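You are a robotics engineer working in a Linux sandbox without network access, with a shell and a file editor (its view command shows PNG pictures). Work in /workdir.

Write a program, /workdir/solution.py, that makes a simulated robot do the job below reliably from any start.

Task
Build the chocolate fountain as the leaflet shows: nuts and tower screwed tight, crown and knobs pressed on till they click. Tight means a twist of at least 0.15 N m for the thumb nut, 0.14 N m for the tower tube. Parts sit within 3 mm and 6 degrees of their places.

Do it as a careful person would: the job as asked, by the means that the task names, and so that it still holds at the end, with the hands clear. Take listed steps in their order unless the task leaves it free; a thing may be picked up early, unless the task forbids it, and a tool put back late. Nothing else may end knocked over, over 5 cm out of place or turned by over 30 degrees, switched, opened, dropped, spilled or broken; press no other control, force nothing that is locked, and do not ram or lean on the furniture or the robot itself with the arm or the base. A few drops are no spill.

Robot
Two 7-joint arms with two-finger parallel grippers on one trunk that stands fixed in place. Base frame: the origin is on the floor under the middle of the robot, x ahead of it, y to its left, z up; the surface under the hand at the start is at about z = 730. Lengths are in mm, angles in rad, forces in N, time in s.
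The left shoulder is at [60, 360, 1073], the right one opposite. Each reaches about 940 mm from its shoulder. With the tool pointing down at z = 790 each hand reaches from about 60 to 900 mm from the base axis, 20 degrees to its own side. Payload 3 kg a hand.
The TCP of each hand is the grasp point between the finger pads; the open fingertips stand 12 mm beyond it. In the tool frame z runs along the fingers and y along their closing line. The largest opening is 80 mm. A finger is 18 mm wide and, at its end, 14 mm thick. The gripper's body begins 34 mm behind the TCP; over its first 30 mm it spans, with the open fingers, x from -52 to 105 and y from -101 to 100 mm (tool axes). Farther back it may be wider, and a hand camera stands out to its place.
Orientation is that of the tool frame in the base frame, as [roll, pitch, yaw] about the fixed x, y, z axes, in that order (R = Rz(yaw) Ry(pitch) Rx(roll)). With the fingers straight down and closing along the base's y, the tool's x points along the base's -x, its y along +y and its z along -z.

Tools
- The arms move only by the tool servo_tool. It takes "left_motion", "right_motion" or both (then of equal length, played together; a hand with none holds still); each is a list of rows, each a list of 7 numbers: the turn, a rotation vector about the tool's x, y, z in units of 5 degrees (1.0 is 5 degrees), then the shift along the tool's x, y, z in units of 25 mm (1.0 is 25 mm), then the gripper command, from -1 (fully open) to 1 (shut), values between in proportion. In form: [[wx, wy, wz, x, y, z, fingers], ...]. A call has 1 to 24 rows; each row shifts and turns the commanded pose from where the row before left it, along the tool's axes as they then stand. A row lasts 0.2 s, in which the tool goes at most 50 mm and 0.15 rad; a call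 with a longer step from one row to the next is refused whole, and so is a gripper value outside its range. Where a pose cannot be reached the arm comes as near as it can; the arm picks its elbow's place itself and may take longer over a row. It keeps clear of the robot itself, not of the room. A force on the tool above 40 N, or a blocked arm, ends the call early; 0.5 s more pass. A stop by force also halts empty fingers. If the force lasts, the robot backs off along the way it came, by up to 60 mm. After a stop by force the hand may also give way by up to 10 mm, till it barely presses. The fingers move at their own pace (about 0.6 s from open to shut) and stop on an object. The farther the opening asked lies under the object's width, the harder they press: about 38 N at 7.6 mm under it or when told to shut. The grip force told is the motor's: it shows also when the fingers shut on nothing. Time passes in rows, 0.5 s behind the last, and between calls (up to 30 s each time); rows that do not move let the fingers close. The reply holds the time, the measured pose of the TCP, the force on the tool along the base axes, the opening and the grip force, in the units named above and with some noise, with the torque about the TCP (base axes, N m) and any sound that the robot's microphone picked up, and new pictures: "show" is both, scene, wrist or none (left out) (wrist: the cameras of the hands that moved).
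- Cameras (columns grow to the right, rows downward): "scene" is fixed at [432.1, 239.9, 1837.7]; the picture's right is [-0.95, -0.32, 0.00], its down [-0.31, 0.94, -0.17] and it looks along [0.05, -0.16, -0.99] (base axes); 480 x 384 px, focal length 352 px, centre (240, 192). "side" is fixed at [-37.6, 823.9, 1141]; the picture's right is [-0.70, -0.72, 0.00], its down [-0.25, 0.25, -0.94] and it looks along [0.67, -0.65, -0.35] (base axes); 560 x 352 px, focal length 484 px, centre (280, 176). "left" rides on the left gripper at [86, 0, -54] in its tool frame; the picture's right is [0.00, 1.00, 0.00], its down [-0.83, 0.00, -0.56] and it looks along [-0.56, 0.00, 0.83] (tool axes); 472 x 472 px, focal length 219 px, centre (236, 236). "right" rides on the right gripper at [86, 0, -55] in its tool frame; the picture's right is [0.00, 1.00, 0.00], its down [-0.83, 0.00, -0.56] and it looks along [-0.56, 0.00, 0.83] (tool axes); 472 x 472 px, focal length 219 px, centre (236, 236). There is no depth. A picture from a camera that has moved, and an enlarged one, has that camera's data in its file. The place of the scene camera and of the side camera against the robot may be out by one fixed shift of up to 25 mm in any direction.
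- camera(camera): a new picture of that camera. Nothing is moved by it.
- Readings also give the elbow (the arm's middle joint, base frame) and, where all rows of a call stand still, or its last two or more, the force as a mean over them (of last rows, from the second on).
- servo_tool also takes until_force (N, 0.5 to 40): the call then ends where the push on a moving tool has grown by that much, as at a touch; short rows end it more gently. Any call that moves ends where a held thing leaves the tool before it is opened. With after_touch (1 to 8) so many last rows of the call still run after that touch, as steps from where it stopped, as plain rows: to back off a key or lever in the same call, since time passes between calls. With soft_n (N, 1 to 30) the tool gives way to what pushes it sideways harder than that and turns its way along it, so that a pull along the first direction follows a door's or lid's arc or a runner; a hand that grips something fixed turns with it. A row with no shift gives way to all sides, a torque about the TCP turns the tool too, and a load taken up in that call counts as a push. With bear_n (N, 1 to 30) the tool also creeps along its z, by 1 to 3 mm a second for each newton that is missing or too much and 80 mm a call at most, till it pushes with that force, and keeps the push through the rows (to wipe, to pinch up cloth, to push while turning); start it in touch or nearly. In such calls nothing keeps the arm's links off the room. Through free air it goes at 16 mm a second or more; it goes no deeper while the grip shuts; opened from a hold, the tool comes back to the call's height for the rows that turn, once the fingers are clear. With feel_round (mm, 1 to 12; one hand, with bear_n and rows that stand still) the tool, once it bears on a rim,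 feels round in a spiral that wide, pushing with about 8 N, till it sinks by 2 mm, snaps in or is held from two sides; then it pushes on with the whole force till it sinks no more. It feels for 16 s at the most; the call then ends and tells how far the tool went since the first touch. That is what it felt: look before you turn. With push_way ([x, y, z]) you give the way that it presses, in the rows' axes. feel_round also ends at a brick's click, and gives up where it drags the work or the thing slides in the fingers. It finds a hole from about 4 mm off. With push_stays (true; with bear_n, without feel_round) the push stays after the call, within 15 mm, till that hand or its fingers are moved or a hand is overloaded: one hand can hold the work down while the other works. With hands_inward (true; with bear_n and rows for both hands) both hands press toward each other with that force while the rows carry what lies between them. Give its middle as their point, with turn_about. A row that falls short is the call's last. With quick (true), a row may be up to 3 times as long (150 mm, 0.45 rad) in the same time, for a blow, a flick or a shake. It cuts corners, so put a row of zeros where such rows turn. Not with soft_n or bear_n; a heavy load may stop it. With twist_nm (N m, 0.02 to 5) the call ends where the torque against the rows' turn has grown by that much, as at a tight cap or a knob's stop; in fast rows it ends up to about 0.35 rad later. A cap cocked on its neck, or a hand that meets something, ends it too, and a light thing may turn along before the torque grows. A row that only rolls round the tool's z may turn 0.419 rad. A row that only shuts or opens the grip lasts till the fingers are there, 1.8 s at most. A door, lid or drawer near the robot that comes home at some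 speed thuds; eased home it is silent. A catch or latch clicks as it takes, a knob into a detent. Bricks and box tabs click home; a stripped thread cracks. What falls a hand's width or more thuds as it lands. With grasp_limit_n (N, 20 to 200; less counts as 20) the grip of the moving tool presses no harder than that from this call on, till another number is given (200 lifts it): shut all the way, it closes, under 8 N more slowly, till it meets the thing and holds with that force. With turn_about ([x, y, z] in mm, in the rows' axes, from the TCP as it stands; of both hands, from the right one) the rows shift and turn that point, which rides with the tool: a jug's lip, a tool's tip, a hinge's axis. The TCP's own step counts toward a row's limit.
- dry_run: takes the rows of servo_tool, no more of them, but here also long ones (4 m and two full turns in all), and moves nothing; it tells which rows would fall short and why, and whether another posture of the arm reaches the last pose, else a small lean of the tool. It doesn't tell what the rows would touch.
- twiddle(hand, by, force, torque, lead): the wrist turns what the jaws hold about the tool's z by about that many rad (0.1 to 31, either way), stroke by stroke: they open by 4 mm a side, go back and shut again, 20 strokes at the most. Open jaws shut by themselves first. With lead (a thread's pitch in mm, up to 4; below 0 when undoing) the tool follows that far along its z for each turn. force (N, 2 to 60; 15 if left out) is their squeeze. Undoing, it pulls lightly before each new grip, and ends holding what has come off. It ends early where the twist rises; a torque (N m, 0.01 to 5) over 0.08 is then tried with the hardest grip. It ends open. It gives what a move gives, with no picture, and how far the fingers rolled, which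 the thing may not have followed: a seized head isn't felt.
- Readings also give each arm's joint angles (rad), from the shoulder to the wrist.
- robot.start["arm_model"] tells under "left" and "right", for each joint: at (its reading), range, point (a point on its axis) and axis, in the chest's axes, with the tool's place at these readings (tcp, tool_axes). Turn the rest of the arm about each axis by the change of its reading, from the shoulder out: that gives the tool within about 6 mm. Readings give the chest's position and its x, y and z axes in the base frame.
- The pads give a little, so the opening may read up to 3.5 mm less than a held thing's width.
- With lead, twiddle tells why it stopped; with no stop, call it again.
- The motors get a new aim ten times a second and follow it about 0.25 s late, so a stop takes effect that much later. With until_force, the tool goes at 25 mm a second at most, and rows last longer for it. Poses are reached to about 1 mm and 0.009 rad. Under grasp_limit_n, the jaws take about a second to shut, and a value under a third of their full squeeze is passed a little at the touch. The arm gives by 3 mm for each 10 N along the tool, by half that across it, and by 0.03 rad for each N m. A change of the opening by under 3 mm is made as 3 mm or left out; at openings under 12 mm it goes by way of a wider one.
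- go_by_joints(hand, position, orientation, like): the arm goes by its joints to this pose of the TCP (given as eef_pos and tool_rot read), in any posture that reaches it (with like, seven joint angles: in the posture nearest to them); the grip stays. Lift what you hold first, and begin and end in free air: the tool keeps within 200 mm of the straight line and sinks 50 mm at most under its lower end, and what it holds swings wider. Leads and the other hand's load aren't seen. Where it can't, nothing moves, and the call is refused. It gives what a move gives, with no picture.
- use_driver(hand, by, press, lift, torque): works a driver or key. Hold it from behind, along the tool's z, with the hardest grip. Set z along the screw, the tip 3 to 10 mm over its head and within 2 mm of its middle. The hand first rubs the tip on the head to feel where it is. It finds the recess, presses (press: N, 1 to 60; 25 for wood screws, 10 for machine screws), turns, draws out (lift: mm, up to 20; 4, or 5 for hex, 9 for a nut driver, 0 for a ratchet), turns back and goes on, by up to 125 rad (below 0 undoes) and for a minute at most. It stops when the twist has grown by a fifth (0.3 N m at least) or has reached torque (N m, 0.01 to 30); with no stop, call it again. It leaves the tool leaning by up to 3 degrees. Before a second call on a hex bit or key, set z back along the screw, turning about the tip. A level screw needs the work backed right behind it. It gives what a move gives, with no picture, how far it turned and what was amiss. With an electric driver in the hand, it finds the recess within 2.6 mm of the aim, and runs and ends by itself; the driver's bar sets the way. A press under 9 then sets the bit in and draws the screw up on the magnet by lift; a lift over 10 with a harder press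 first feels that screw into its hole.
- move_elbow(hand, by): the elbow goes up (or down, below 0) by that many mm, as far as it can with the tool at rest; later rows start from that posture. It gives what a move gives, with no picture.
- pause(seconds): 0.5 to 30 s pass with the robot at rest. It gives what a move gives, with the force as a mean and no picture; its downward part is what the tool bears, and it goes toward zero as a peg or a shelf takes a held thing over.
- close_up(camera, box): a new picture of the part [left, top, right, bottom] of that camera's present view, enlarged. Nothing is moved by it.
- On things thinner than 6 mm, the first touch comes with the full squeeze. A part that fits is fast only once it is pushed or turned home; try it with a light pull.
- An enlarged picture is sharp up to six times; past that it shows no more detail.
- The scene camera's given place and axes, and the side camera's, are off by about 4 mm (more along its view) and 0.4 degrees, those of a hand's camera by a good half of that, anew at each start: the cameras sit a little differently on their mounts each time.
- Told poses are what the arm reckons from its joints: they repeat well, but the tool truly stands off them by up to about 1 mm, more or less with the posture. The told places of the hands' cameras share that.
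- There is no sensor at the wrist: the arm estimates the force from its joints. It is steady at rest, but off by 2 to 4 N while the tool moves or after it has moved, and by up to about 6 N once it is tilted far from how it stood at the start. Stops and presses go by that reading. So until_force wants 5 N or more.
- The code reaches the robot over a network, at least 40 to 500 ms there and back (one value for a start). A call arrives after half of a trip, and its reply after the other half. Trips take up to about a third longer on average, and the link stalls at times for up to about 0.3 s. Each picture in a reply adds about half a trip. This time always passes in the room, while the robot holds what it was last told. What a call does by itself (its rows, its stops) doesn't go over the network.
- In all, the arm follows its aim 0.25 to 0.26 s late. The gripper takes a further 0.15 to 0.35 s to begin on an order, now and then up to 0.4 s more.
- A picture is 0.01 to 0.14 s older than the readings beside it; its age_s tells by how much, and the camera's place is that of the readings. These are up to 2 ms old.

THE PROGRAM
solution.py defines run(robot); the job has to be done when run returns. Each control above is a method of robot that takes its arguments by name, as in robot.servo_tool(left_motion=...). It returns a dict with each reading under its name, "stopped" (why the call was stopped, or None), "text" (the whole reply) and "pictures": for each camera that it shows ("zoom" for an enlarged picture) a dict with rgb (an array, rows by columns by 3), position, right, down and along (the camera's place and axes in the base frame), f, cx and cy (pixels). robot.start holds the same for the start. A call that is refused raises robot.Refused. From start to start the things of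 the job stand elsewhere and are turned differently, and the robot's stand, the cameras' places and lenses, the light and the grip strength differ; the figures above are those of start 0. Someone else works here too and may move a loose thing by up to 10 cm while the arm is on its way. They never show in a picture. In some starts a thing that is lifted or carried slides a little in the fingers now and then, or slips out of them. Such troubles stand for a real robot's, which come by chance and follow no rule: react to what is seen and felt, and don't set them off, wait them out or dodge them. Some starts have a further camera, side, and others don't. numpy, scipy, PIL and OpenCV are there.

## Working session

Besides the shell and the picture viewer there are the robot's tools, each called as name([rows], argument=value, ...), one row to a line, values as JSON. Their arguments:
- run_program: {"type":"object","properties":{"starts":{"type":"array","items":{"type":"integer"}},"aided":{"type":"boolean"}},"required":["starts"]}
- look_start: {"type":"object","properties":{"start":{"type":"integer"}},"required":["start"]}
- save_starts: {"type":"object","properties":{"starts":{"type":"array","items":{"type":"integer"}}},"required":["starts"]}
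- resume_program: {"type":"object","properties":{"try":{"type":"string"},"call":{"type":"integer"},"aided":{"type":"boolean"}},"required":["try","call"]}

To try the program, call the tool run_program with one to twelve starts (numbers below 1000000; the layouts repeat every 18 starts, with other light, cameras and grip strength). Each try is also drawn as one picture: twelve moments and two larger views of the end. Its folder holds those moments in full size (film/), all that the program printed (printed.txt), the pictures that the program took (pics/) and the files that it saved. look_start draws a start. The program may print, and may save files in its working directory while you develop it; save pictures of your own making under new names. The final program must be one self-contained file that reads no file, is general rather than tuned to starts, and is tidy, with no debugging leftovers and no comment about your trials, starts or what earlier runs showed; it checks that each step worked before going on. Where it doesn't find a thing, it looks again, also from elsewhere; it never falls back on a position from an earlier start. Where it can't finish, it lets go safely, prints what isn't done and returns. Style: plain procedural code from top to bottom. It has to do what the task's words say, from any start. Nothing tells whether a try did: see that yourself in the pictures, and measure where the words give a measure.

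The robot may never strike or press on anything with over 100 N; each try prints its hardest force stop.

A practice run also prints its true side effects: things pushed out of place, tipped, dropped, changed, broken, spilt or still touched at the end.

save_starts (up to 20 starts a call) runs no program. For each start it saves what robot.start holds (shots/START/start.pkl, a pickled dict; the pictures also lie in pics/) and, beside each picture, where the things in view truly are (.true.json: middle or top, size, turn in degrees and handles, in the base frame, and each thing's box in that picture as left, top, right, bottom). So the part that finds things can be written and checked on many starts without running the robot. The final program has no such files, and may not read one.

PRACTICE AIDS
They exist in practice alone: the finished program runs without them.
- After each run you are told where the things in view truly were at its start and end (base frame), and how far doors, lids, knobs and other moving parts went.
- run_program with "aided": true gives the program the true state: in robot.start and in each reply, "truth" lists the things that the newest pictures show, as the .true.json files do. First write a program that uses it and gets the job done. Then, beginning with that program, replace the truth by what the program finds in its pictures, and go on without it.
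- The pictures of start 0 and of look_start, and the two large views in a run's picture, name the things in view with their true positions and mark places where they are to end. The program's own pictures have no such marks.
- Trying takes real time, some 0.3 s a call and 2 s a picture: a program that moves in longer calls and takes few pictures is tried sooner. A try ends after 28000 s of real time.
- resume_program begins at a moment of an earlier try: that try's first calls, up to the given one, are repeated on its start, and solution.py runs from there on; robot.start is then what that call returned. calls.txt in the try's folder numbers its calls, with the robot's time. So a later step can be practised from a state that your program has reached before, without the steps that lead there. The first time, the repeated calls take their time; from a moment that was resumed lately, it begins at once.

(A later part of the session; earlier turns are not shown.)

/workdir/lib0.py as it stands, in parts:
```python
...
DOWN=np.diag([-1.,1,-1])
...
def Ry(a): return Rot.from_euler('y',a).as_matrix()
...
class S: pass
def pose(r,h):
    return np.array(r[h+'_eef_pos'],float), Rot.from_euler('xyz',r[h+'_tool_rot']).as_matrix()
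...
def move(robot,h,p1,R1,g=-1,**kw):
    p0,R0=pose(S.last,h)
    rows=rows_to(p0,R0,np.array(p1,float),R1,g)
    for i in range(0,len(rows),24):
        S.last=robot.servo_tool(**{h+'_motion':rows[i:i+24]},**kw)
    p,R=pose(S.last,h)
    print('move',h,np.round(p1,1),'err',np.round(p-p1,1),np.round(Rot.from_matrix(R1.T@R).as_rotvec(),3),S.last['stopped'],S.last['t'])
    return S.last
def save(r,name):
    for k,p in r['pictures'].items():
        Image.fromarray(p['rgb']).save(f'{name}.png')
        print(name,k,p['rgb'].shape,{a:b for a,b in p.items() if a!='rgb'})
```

View /workdir/runs/002_start0/film.png

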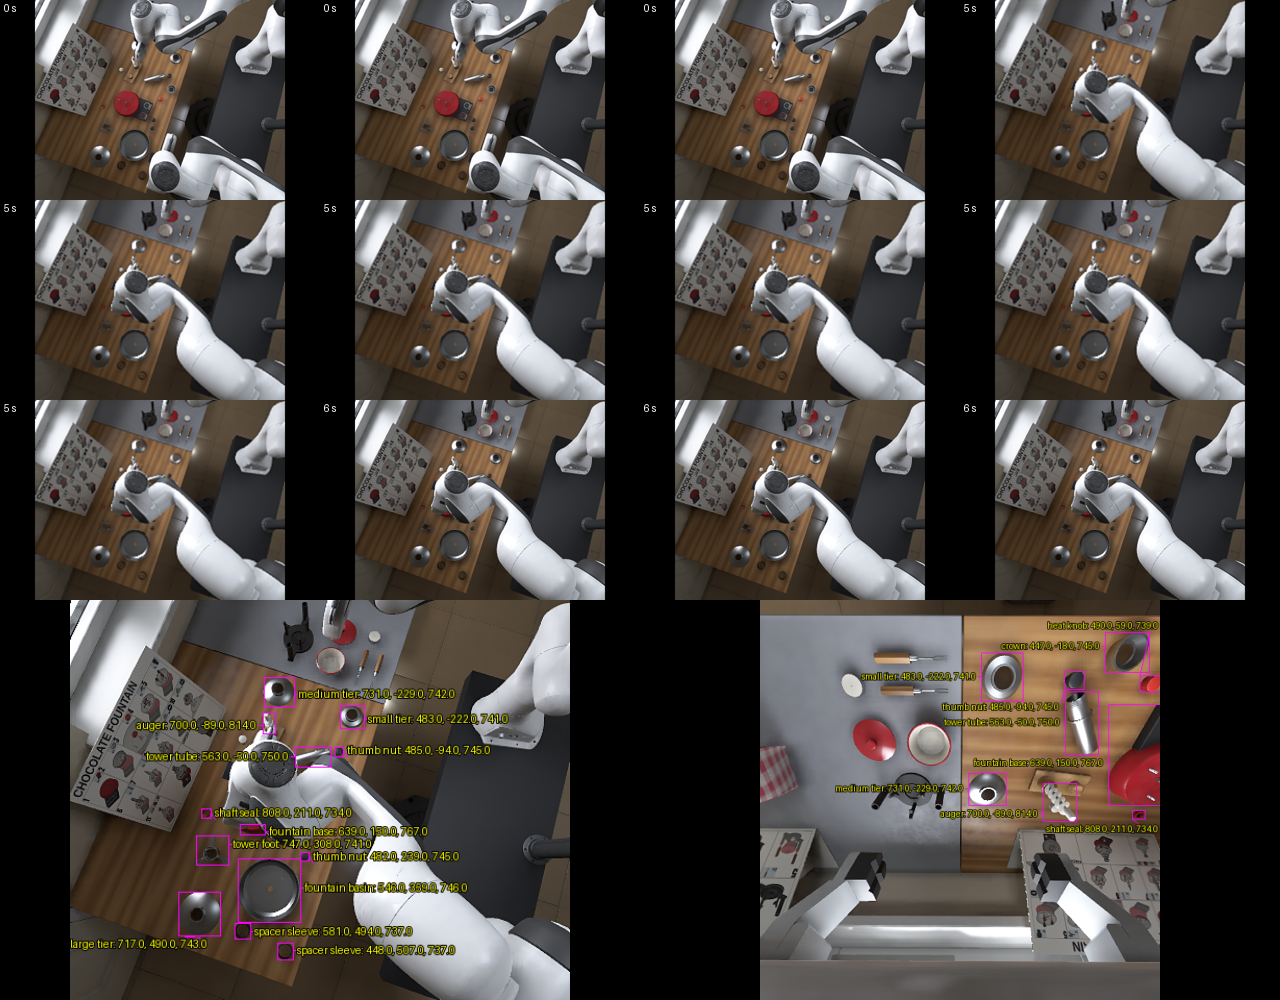

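View /workdir/runs/002_start0/leaf.png

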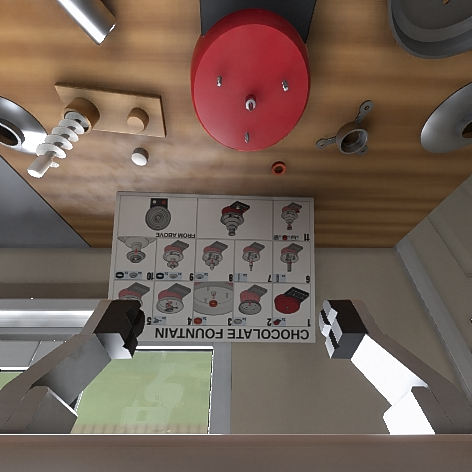

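View /workdir/runs/002_start0/leafside.png

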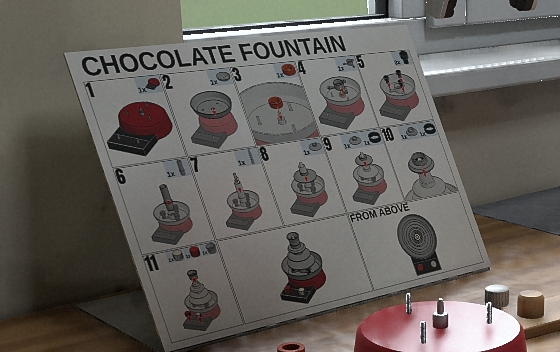

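```bash
cd /workdir; cat lib0.py > solution.py; cat >> solution.py <<'E'
def run(robot):
    S.last=robot.start
    move(robot,'right',[560,-300,1100],DOWN)
    move(robot,'left',[740,110,1060],Ry(-0.55)@DOWN)
    r=robot.camera(camera='left'); save(r,'leaf')
    for j,y in enumerate([110,190,270]):
        for i,x in enumerate([80,160,240,320]):
            r=robot.close_up(camera='left',box=[x,y,x+80,y+80]); save(r,f'leafz{j}{i}')
E
```

```text
(no output)
```

run_program(starts=[0])

```text
start 0: the program ran to its end; ended at 12 s after 15 calls; force stops 0; side effects: none; picture: runs/003_start0/film.png
truly, at the start (base frame, mm): fountain base middle [639.0, 150.0, 767.0], turned -93.0 degrees; fountain basin middle [546.0, 359.0, 746.0], turned -90.0 degrees; shaft seal middle [808.0, 211.0, 734.0], turned -132.0 degrees; tower foot middle [747.0, 308.0, 741.0], turned -159.0 degrees; auger middle [700.0, -89.0, 814.0], turned -97.0 degrees; large tier middle [717.0, 490.0, 743.0], turned -103.0 degrees; spacer sleeve middle [448.0, 507.0, 737.0], turned 115.0 degrees; medium tier middle [731.0, -229.0, 742.0], turned 170.0 degrees; spacer sleeve middle [581.0, 494.0, 737.0], turned 118.0 degrees; small tier middle [483.0, -222.0, 741.0], turned 45.0 degrees; thumb nut middle [491.0, 191.0, 745.0], turned 139.0 degrees; thumb nut middle [482.0, 239.0, 745.0], turned 177.0 degrees; thumb nut middle [485.0, -94.0, 745.0], turned 112.0 degrees; tower tube middle [563.0, -50.0, 750.0], turned 117.0 degrees; crown middle [447.0, -18.0, 745.0], turned -8.0 degrees; heat knob middle [490.0, 59.0, 739.0], turned 150.0 degrees
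truly, at the end (base frame, mm): fountain base middle [639.0, 150.0, 767.0], turned -93.0 degrees; fountain basin middle [546.0, 359.0, 746.0], turned -90.0 degrees; shaft seal middle [808.0, 211.0, 734.0], turned -132.0 degrees; tower foot middle [747.0, 308.0, 741.0], turned -159.0 degrees; auger middle [700.0, -89.0, 814.0], turned -97.0 degrees; large tier middle [717.0, 490.0, 743.0], turned -103.0 degrees; spacer sleeve middle [448.0, 507.0, 737.0], turned 115.0 degrees; medium tier middle [731.0, -229.0, 742.0], turned 170.0 degrees; spacer sleeve middle [581.0, 494.0, 737.0], turned 118.0 degrees; small tier middle [483.0, -222.0, 741.0], turned 45.0 degrees; thumb nut middle [491.0, 191.0, 745.0], turned 139.0 degrees; thumb nut middle [482.0, 239.0, 745.0], turned 177.0 degrees; thumb nut middle [485.0, -94.0, 745.0], turned 112.0 degrees; tower tube middle [563.0, -50.0, 750.0], turned 117.0 degrees; crown middle [447.0, -18.0, 745.0], turned -8.0 degrees; heat knob middle [490.0, 59.0, 739.0], turned 150.0 degrees
.9105]), 'along': array([ 0.9105, -0.0042, -0.4134]), 'f': 1294.3, 'cx': -23.6, 'cy': 743.4, 'age_s': 0.083}
leafz03 zoom (472, 472, 3) {'position': array([ 638.6,  111. , 1062.2]), 'right': array([ 4.4e-03,  1.0e+00, -5.0e-04]), 'down': array([ 0.4134, -0.0014,  0.9105]), 'along': array([ 0.9105, -0.0042, -0.4134]), 'f': 1294.3, 'cx': -495.6, 'cy': 743.4, 'age_s': 0.108}
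leafz10 zoom (472, 472, 3) {'position': array([ 638.6,  111. , 1062.2]), 'right': array([ 4.4e-03,  1.0e+00, -5.0e-04]), 'down': array([ 0.4134, -0.0014,  0.9105]), 'along': array([ 0.9105, -0.0042, -0.4134]), 'f': 1294.3, 'cx': 920.4, 'cy': 271.4, 'age_s': 0.077}
leafz11 zoom (472, 472, 3) {'position': array([ 638.6,  111. , 1062.1]), 'right': array([ 4.5e-03,  1.0e+00, -5.0e-04]), 'down': array([ 0.4134, -0.0014,  0.9105]), 'along': array([ 0.9105, -0.0042, -0.4134]), 'f': 1294.3, 'cx': 448.4, 'cy': 271.4, 'age_s': 0.078}
leafz12 zoom (472, 472, 3) {'position': array([ 638.6,  111.1, 1062.2]), 'right': array([ 4.5e-03,  1.0e+00, -4.0e-04]), 'down': array([ 0.4134, -0.0014,  0.9105]), 'along': array([ 0.9105, -0.0042, -0.4134]), 'f': 1294.3, 'cx': -23.6, 'cy': 271.4, 'age_s': 0.086}
leafz13 zoom (472, 472, 3) {'position': array([ 638.6,  111. , 1062.2]), 'right': array([ 4.4e-03,  1.0e+00, -5.0e-04]), 'down': array([ 0.4134, -0.0014,  0.9105]), 'along': array([ 0.9105, -0.0042, -0.4134]), 'f': 1294.3, 'cx': -495.6, 'cy': 271.4, 'age_s': 0.098}
leafz20 zoom (472, 472, 3) {'position': array([ 638.6,  111. , 1062.2]), 'right': array([ 4.4e-03,  1.0e+00, -5.0e-04]), 'down': array([ 0.4134, -0.0014,  0.9105]), 'along': array([ 0.9105, -0.0042, -0.4134]), 'f': 1294.3, 'cx': 920.4, 'cy': -200.6, 'age_s': 0.093}
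leafz21 zoom (472, 472, 3) {'position': array([ 638.6,  111. , 1062.1]), 'right': array([ 4.4e-03,  1.0e+00, -4.0e-04]), 'down': array([ 0.4134, -0.0014,  0.9105]), 'along': array([ 0.9105, -0.0042, -0.4134]), 'f': 1294.3, 'cx': 448.4, 'cy': -200.6, 'age_s': 0.084}
leafz22 zoom (472, 472, 3) {'position': array([ 638.6,  111. , 1062.1]), 'right': array([ 4.5e-03,  1.0e+00, -5.0e-04]), 'down': array([ 0.4134, -0.0014,  0.9105]), 'along': array([ 0.9105, -0.0042, -0.4134]), 'f': 1294.3, 'cx': -23.6, 'cy': -200.6, 'age_s': 0.096}
leafz23 zoom (472, 472, 3) {'position': array([ 638.6,  111.1, 1062.1]), 'right': array([ 4.4e-03,  1.0e+00, -5.0e-04]), 'down': array([ 0.4134, -0.0014,  0.9105]), 'along': array([ 0.9105, -0.0042, -0.4134]), 'f': 1294.3, 'cx': -495.6, 'cy': -200.6, 'age_s': 0.08}
```

```bash
cd /workdir; python3 - <<'E'
from PIL import Image
M=Image.new('RGB',(472*4,472*3))
for j in range(3):
    for i in range(4):
        M.paste(Image.open(f'runs/003_start0/leafz{j}{i}.png'),(i*472,j*472))
M=M.rotate(180); M.save('v/leaf.png')
E
```

```text
(no output)
```

View /workdir/v/leaf.png

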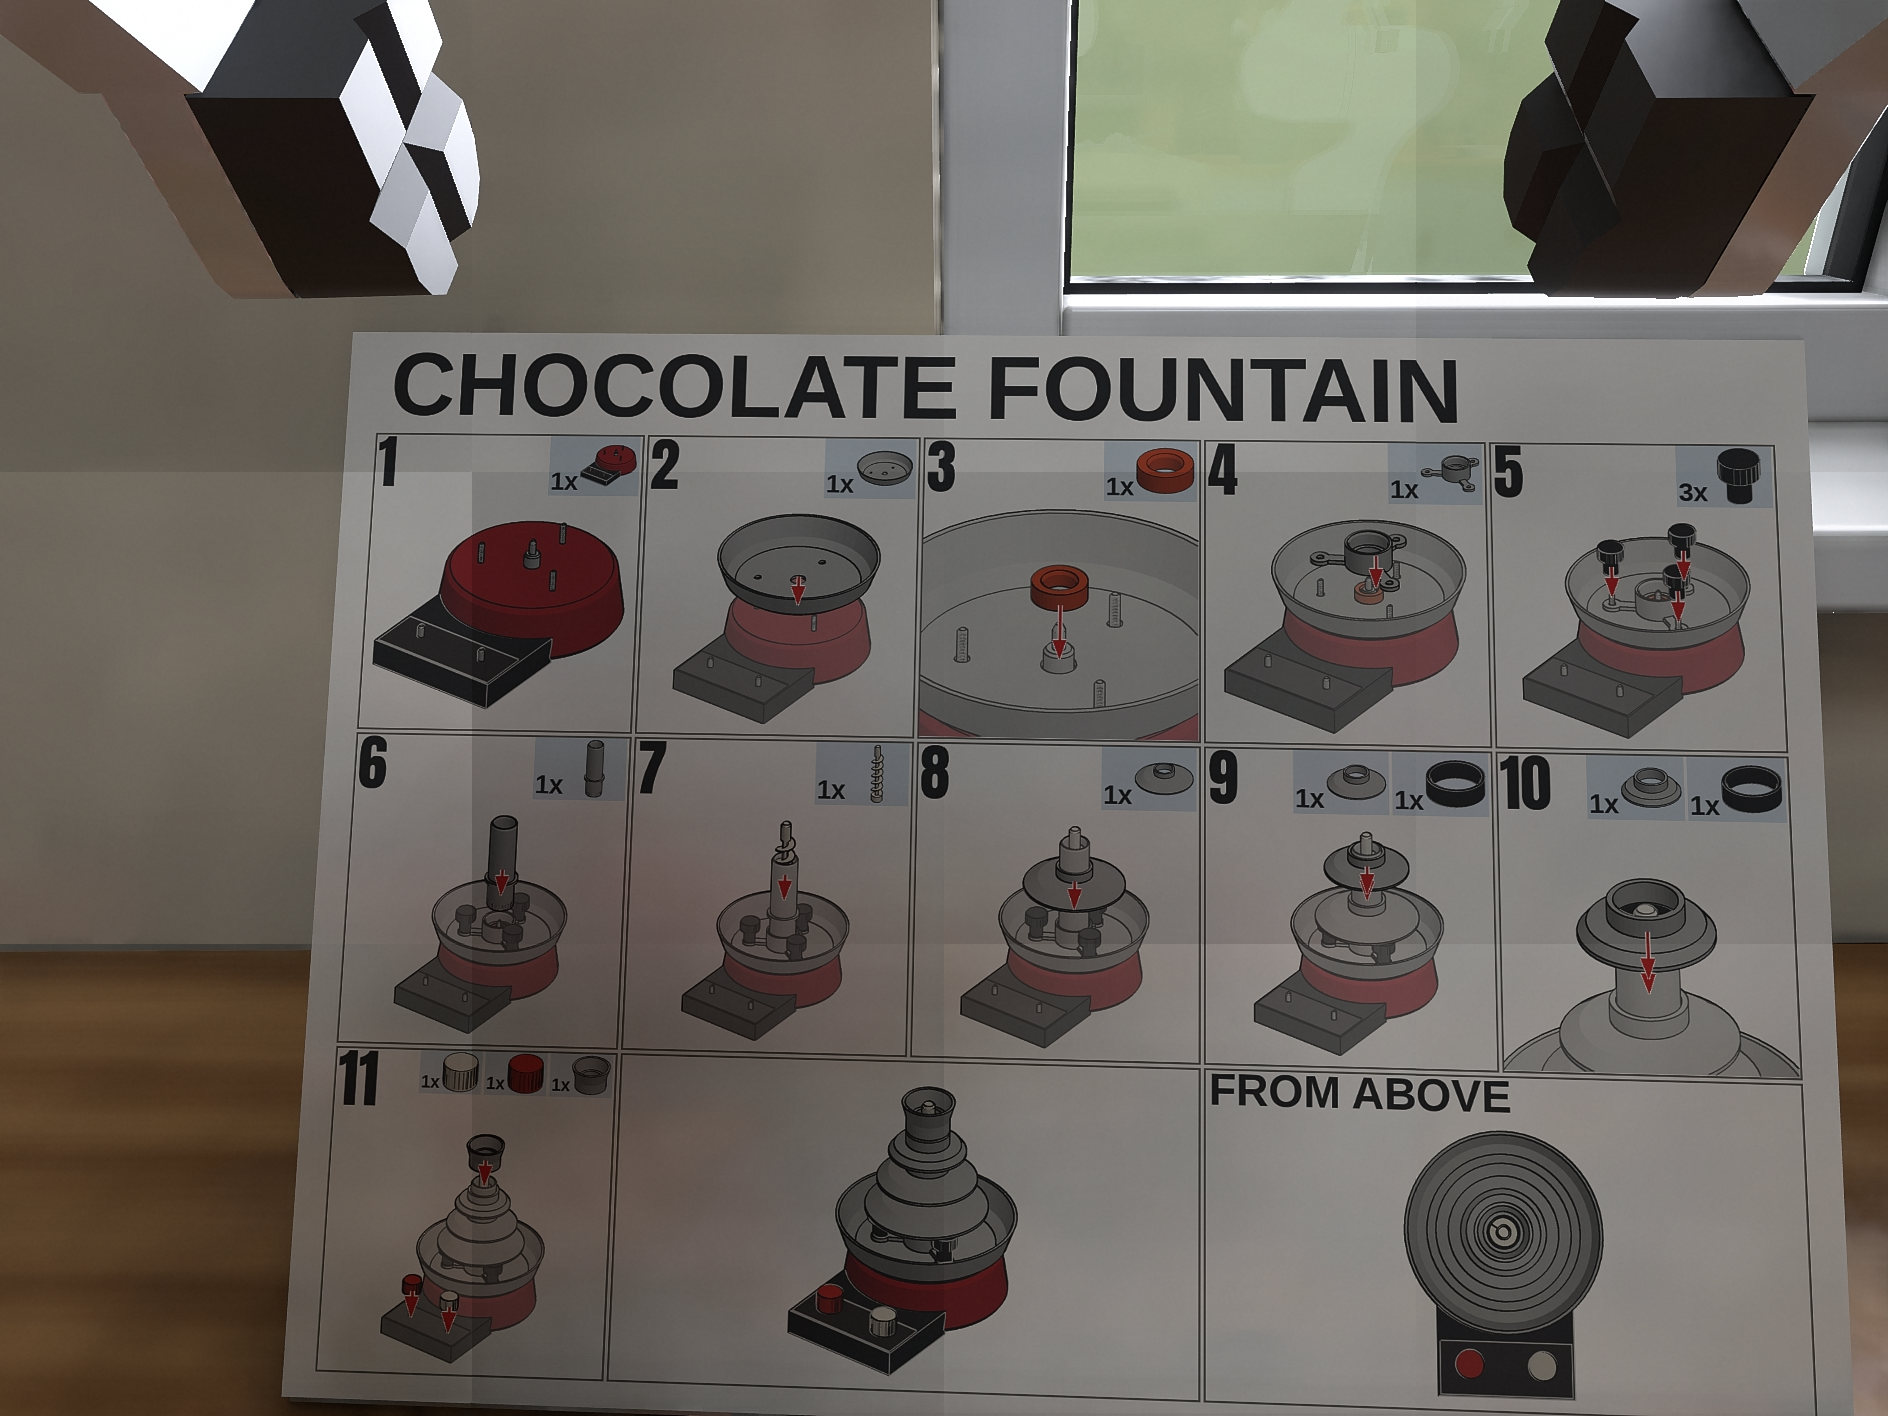

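```bash
cd /workdir; cat >> lib0.py <<'E'
CAMP=np.array([86,0,-54.5]); 
def project(p,X):
    d=np.asarray(X,float)-p['position']
    z=d@p['along']
    return np.stack([p['cx']+p['f']*(d@p['right'])/z,p['cy']+p['f']*(d@p['down'])/z],-1)
def camnow(h):
    p,R=pose(S.last,h)
    return dict(position=p+R@CAMP,right=R@[0,1,0],down=R@[-0.8275,0,-0.5615],along=R@[-0.5615,0,0.8275],f=219.4,cx=236,cy=236)
def zoom(robot,h,X,rad,name):
    c=camnow(h); u=project(c,X); z=(np.asarray(X)-c['position'])@c['along']
    w=max(39.5,rad*219.4/z)
    u=np.clip(u,w,472-w)
    r=robot.close_up(camera=h,box=[u[0]-w,u[1]-w,u[0]+w,u[1]+w])
    p=r['pictures']['zoom']
    Image.fromarray(p['rgb']).save(name+'.png')
    import pickle; pickle.dump({k:v for k,v in p.items() if k!='rgb'},open(name+'.pkl','wb'))
E
cat lib0.py > solution.py; cat >> solution.py <<'E'
def run(robot):
    S.last=robot.start
    move(robot,'right',[560,-300,1100],DOWN)
    L=[('basetop',[670,148,795],55),('panel',[565,153,755],60),('basin',[546,359,740],100),('seal',[808,211,734],20),('foot',[747,308,741],60),('large',[717,490,743],70),('sleeve',[581,494,737],30),('nut',[482,239,745],22)]
    Rr=[('auger',[700,-89,814],85),('medium',[731,-229,742],60),('small',[483,-222,741],45),('tube',[563,-50,750],75),('crown',[447,-18,745],35),('knob',[490,59,739],20)]
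    for h,LL in (('left',L),('right',Rr)):
        for n,X,rad in LL:
            X=np.array(X,float)
            # from above
            R=Ry(0.59)@DOWN if n!='auger' else Ry(0.3)@DOWN
            d=max(230,rad*2.2)
            c=X+[0,0,d]
            move(robot,h,c-R@CAMP,R)
            zoom(robot,h,X,rad,n+'_top')
            R=DOWN
            c=X+[-170,0,170]
            move(robot,h,c-R@CAMP+[0,0,20],R)
            zoom(robot,h,X,rad,n+'_obl')
        if h=='left': move(robot,h,[450,400,1100],DOWN)
    c=robot.start['pictures']['side']
    for n,X,rad in L+Rr:
        u=project(c,X); z=(X-c['position'])@c['along']; w=max(rad*c['f']/z,29.4)
        r=robot.close_up(camera='side',box=[u[0]-w*560/352,u[1]-w,u[0]+w*560/352,u[1]+w])
        p=r['pictures']['zoom']
        Image.fromarray(p['rgb']).save(n+'_side.png')
        import pickle; pickle.dump({k:v for k,v in p.items() if k!='rgb'},open(n+'_side.pkl','wb'))
E
```

```text
(no output)
```

run_program(starts=[0], aided=true)

```text
start 0: the program ran to its end; ended at 88 s after 72 calls; force stops 0; side effects: none; picture: runs/004_start0/film.png
truly, at the start (base frame, mm): fountain base middle [639.0, 150.0, 767.0], turned -93.0 degrees; fountain basin middle [546.0, 359.0, 746.0], turned -90.0 degrees; shaft seal middle [808.0, 211.0, 734.0], turned -132.0 degrees; tower foot middle [747.0, 308.0, 741.0], turned -159.0 degrees; auger middle [700.0, -89.0, 814.0], turned -97.0 degrees; large tier middle [717.0, 490.0, 743.0], turned -103.0 degrees; spacer sleeve middle [448.0, 507.0, 737.0], turned 115.0 degrees; medium tier middle [731.0, -229.0, 742.0], turned 170.0 degrees; spacer sleeve middle [581.0, 494.0, 737.0], turned 118.0 degrees; small tier middle [483.0, -222.0, 741.0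], turned 45.0 degrees; thumb nut middle [491.0, 191.0, 745.0], turned 139.0 degrees; thumb nut middle [482.0, 239.0, 745.0], turned 177.0 degrees; thumb nut middle [485.0, -94.0, 745.0], turned 112.0 degrees; tower tube middle [563.0, -50.0, 750.0], turned 117.0 degrees; crown middle [447.0, -18.0, 745.0], turned -8.0 degrees; heat knob middle [490.0, 59.0, 739.0], turned 150.0 degrees
truly, at the end (base frame, mm): fountain base middle [639.0, 150.0, 767.0], turned -93.0 degrees; fountain basin middle [546.0, 359.0, 746.0], turned -90.0 degrees; shaft seal middle [808.0, 211.0, 734.0], turned -132.0 degrees; tower foot middle [747.0, 308.0, 741.0], turned -159.0 degrees; auger middle [700.0, -89.0, 814.0], turned -97.0 degrees; large tier middle [717.0, 490.0, 743.0], turned -103.0 degrees; spacer sleeve middle [448.0, 507.0, 737.0], turned 115.0 degrees; medium tier middle [731.0, -229.0, 742.0], turned 170.0 degrees; spacer sleeve middle [581.0, 494.0, 737.0], turned 118.0 degrees; small tier middle [483.0, -222.0, 741.0], turned 45.0 degrees; thumb nut middle [491.0, 191.0, 745.0], turned 139.0 degrees; thumb nut middle [482.0, 239.0, 745.0], turned 177.0 degrees; thumb nut middle [485.0, -94.0, 745.0], turned 112.0 degrees; tower tube middle [563.0, -50.0, 750.0], turned 117.0 degrees; crown middle [447.0, -18.0, 745.0], turned -8.0 degrees; heat knob middle [490.0, 59.0, 739.0], turned 150.0 degrees
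7 -0.6 -0.1] [-0.002 -0.     0.   ] None 1.9
move left [711.1 148.  931.9] err [-3.8  1.4  2.5] [-0.001 -0.009  0.001] None 5.2
move left [586.  148.  930.5] err [0.  0.3 0.3] [ 0.001 -0.    -0.004] None 7.9
move left [606.1 153.  891.9] err [-0.5 -0.1 -0.9] [-0.     0.002  0.003] None 10.3
move left [481.  153.  890.5] err [ 0.8 -0.4  0.6] [ 0.    -0.005  0.004] None 12.6
move left [587.1 359.  876.9] err [-0.7  0.6  0. ] [0.004 0.005 0.002] None 15.1
move left [462.  359.  875.5] err [-1.   0.1 -0.9] [-0.009 -0.002 -0.002] None 17.3
move left [849.1 211.  870.9] err [-89.7  33.9   1. ] [ 0.002 -0.14  -0.001] None 20.9
move left [724.  211.  869.5] err [-0.4  0.7  0.5] [-0.002  0.002 -0.001] None 23.2
move left [788.1 308.  877.9] err [-18.1 -26.5  -2.4] [ 0.002 -0.166  0.007] None 25.4
move left [663.  308.  876.5] err [ 0.1 -0.6  0.8] [-0.005 -0.003 -0.002] None 28.0
move left [758.1 490.  879.9] err [-14.1 -24.3  -1.5] [ 0.002 -0.074 -0.003] None 30.7
move left [633.  490.  878.5] err [ 2.  -0.5 -1.1] [-0.002  0.002  0.001] None 34.0
move left [622.1 494.  873.9] err [-0.6  1.5  0.5] [ 0.    -0.004 -0.001] None 37.0
move left [497.  494.  872.5] err [-0.5 -0.6  0.1] [ 0.    -0.003  0.004] None 39.3
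move left [523.1 239.  881.9] err [-0.2  0.7  0.7] [0.001 0.003 0.001] None 42.0
move left [398.  239.  880.5] err [ 0.3 -0.4 -0.6] [ 0.002 -0.    -0.005] None 44.2
move left [ 450  400 1100] err [ 1.1 -0.4  0.6] [ 0.001  0.001 -0.002] None 46.9
move right [766.1 -89.  966.5] err [-13.3 -12.6   8.2] [-0.003 -0.019 -0.001] None 49.9
move right [616.  -89.  949.5] err [ 0.9 -0.5 -0.1] [ 0.002 -0.004  0.004] None 53.3
move right [ 772.1 -229.   878.9] err [-28.8  26.2  12.2] [ 0.002 -0.108 -0.004] None 55.9
move right [ 647.  -229.   877.5] err [-0.8  0.2  0.3] [-0.001 -0.     0.002] None 58.4
move right [ 524.1 -222.   877.9] err [-1.2 -0.4 -0.5] [0.004 0.    0.003] None 61.5
move right [ 399.  -222.   876.5] err [ 0.4 -0.4 -0.1] [-0.008 -0.002 -0.002] None 63.7
move right [604.1 -50.  886.9] err [ 0.8 -0.7 -1.3] [0.006 0.002 0.007] None 67.2
move right [479.  -50.  885.5] err [ 0.4  0.5 -0.6] [ 0.001  0.004 -0.001] None 70.2
move right [488.1 -18.  881.9] err [-0.6 -0.3  1.5] [ 0.    -0.004 -0.003] None 72.6
move right [363.  -18.  880.5] err [ 0.5  0.4 -0.3] [-0.004  0.004  0.004] None 74.9
move right [531.1  59.  875.9] err [-0.6  0.6  0.2] [ 0.004 -0.003 -0.005] None 77.2
move right [406.   59.  874.5] err [-0.3  0.7 -0.9] [ 0.002 -0.002  0.007] None 79.7
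```

```bash
cd /workdir; cat > mos.py <<'E'
import sys
from PIL import Image, ImageDraw
def mos(files,out,cols=3,size=None,rot=False):
    ims=[Image.open(f).convert('RGB') for f in files]
    if rot: ims=[i.rotate(180) for i in ims]
    if size: ims=[i.resize((size,int(size*i.size[1]/i.size[0])),Image.LANCZOS) for i in ims]
    w=max(i.size[0] for i in ims);h=max(i.size[1] for i in ims)
    M=Image.new('RGB',(w*cols,h*((len(ims)+cols-1)//cols)))
    for k,(i,f) in enumerate(zip(ims,files)):
        M.paste(i,((k%cols)*w,(k//cols)*h)); ImageDraw.Draw(M).text(((k%cols)*w+3,(k//cols)*h+3),f.split('/')[-1],fill=(255,255,0))
    M.save(out)
if __name__=='__main__':
    mos(sys.argv[4:],sys.argv[1],int(sys.argv[2]),int(sys.argv[3]) or None)
E
cd runs/004_start0; python3 ../../mos.py ../../v/a.png 3 0 basetop_{top,obl,side}.png panel_{top,obl,side}.png basin_{top,obl,side}.png; python3 ../../mos.py ../../v/b.png 3 0 seal_{top,obl,side}.png foot_{top,obl,side}.png nut_{top,obl,side}.png;  python3 ../../mos.py ../../v/c.png 3 0 auger_{top,obl,side}.png tube_{top,obl,side}.png crown_{top,obl,side}.png; python3 ../../mos.py ../../v/d.png 5 380 {large,medium,small,sleeve,knob}_top.png {large,medium,small,sleeve,knob}_obl.png {large,medium,small,sleeve,knob}_side.png
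```

```text
(no output)
```

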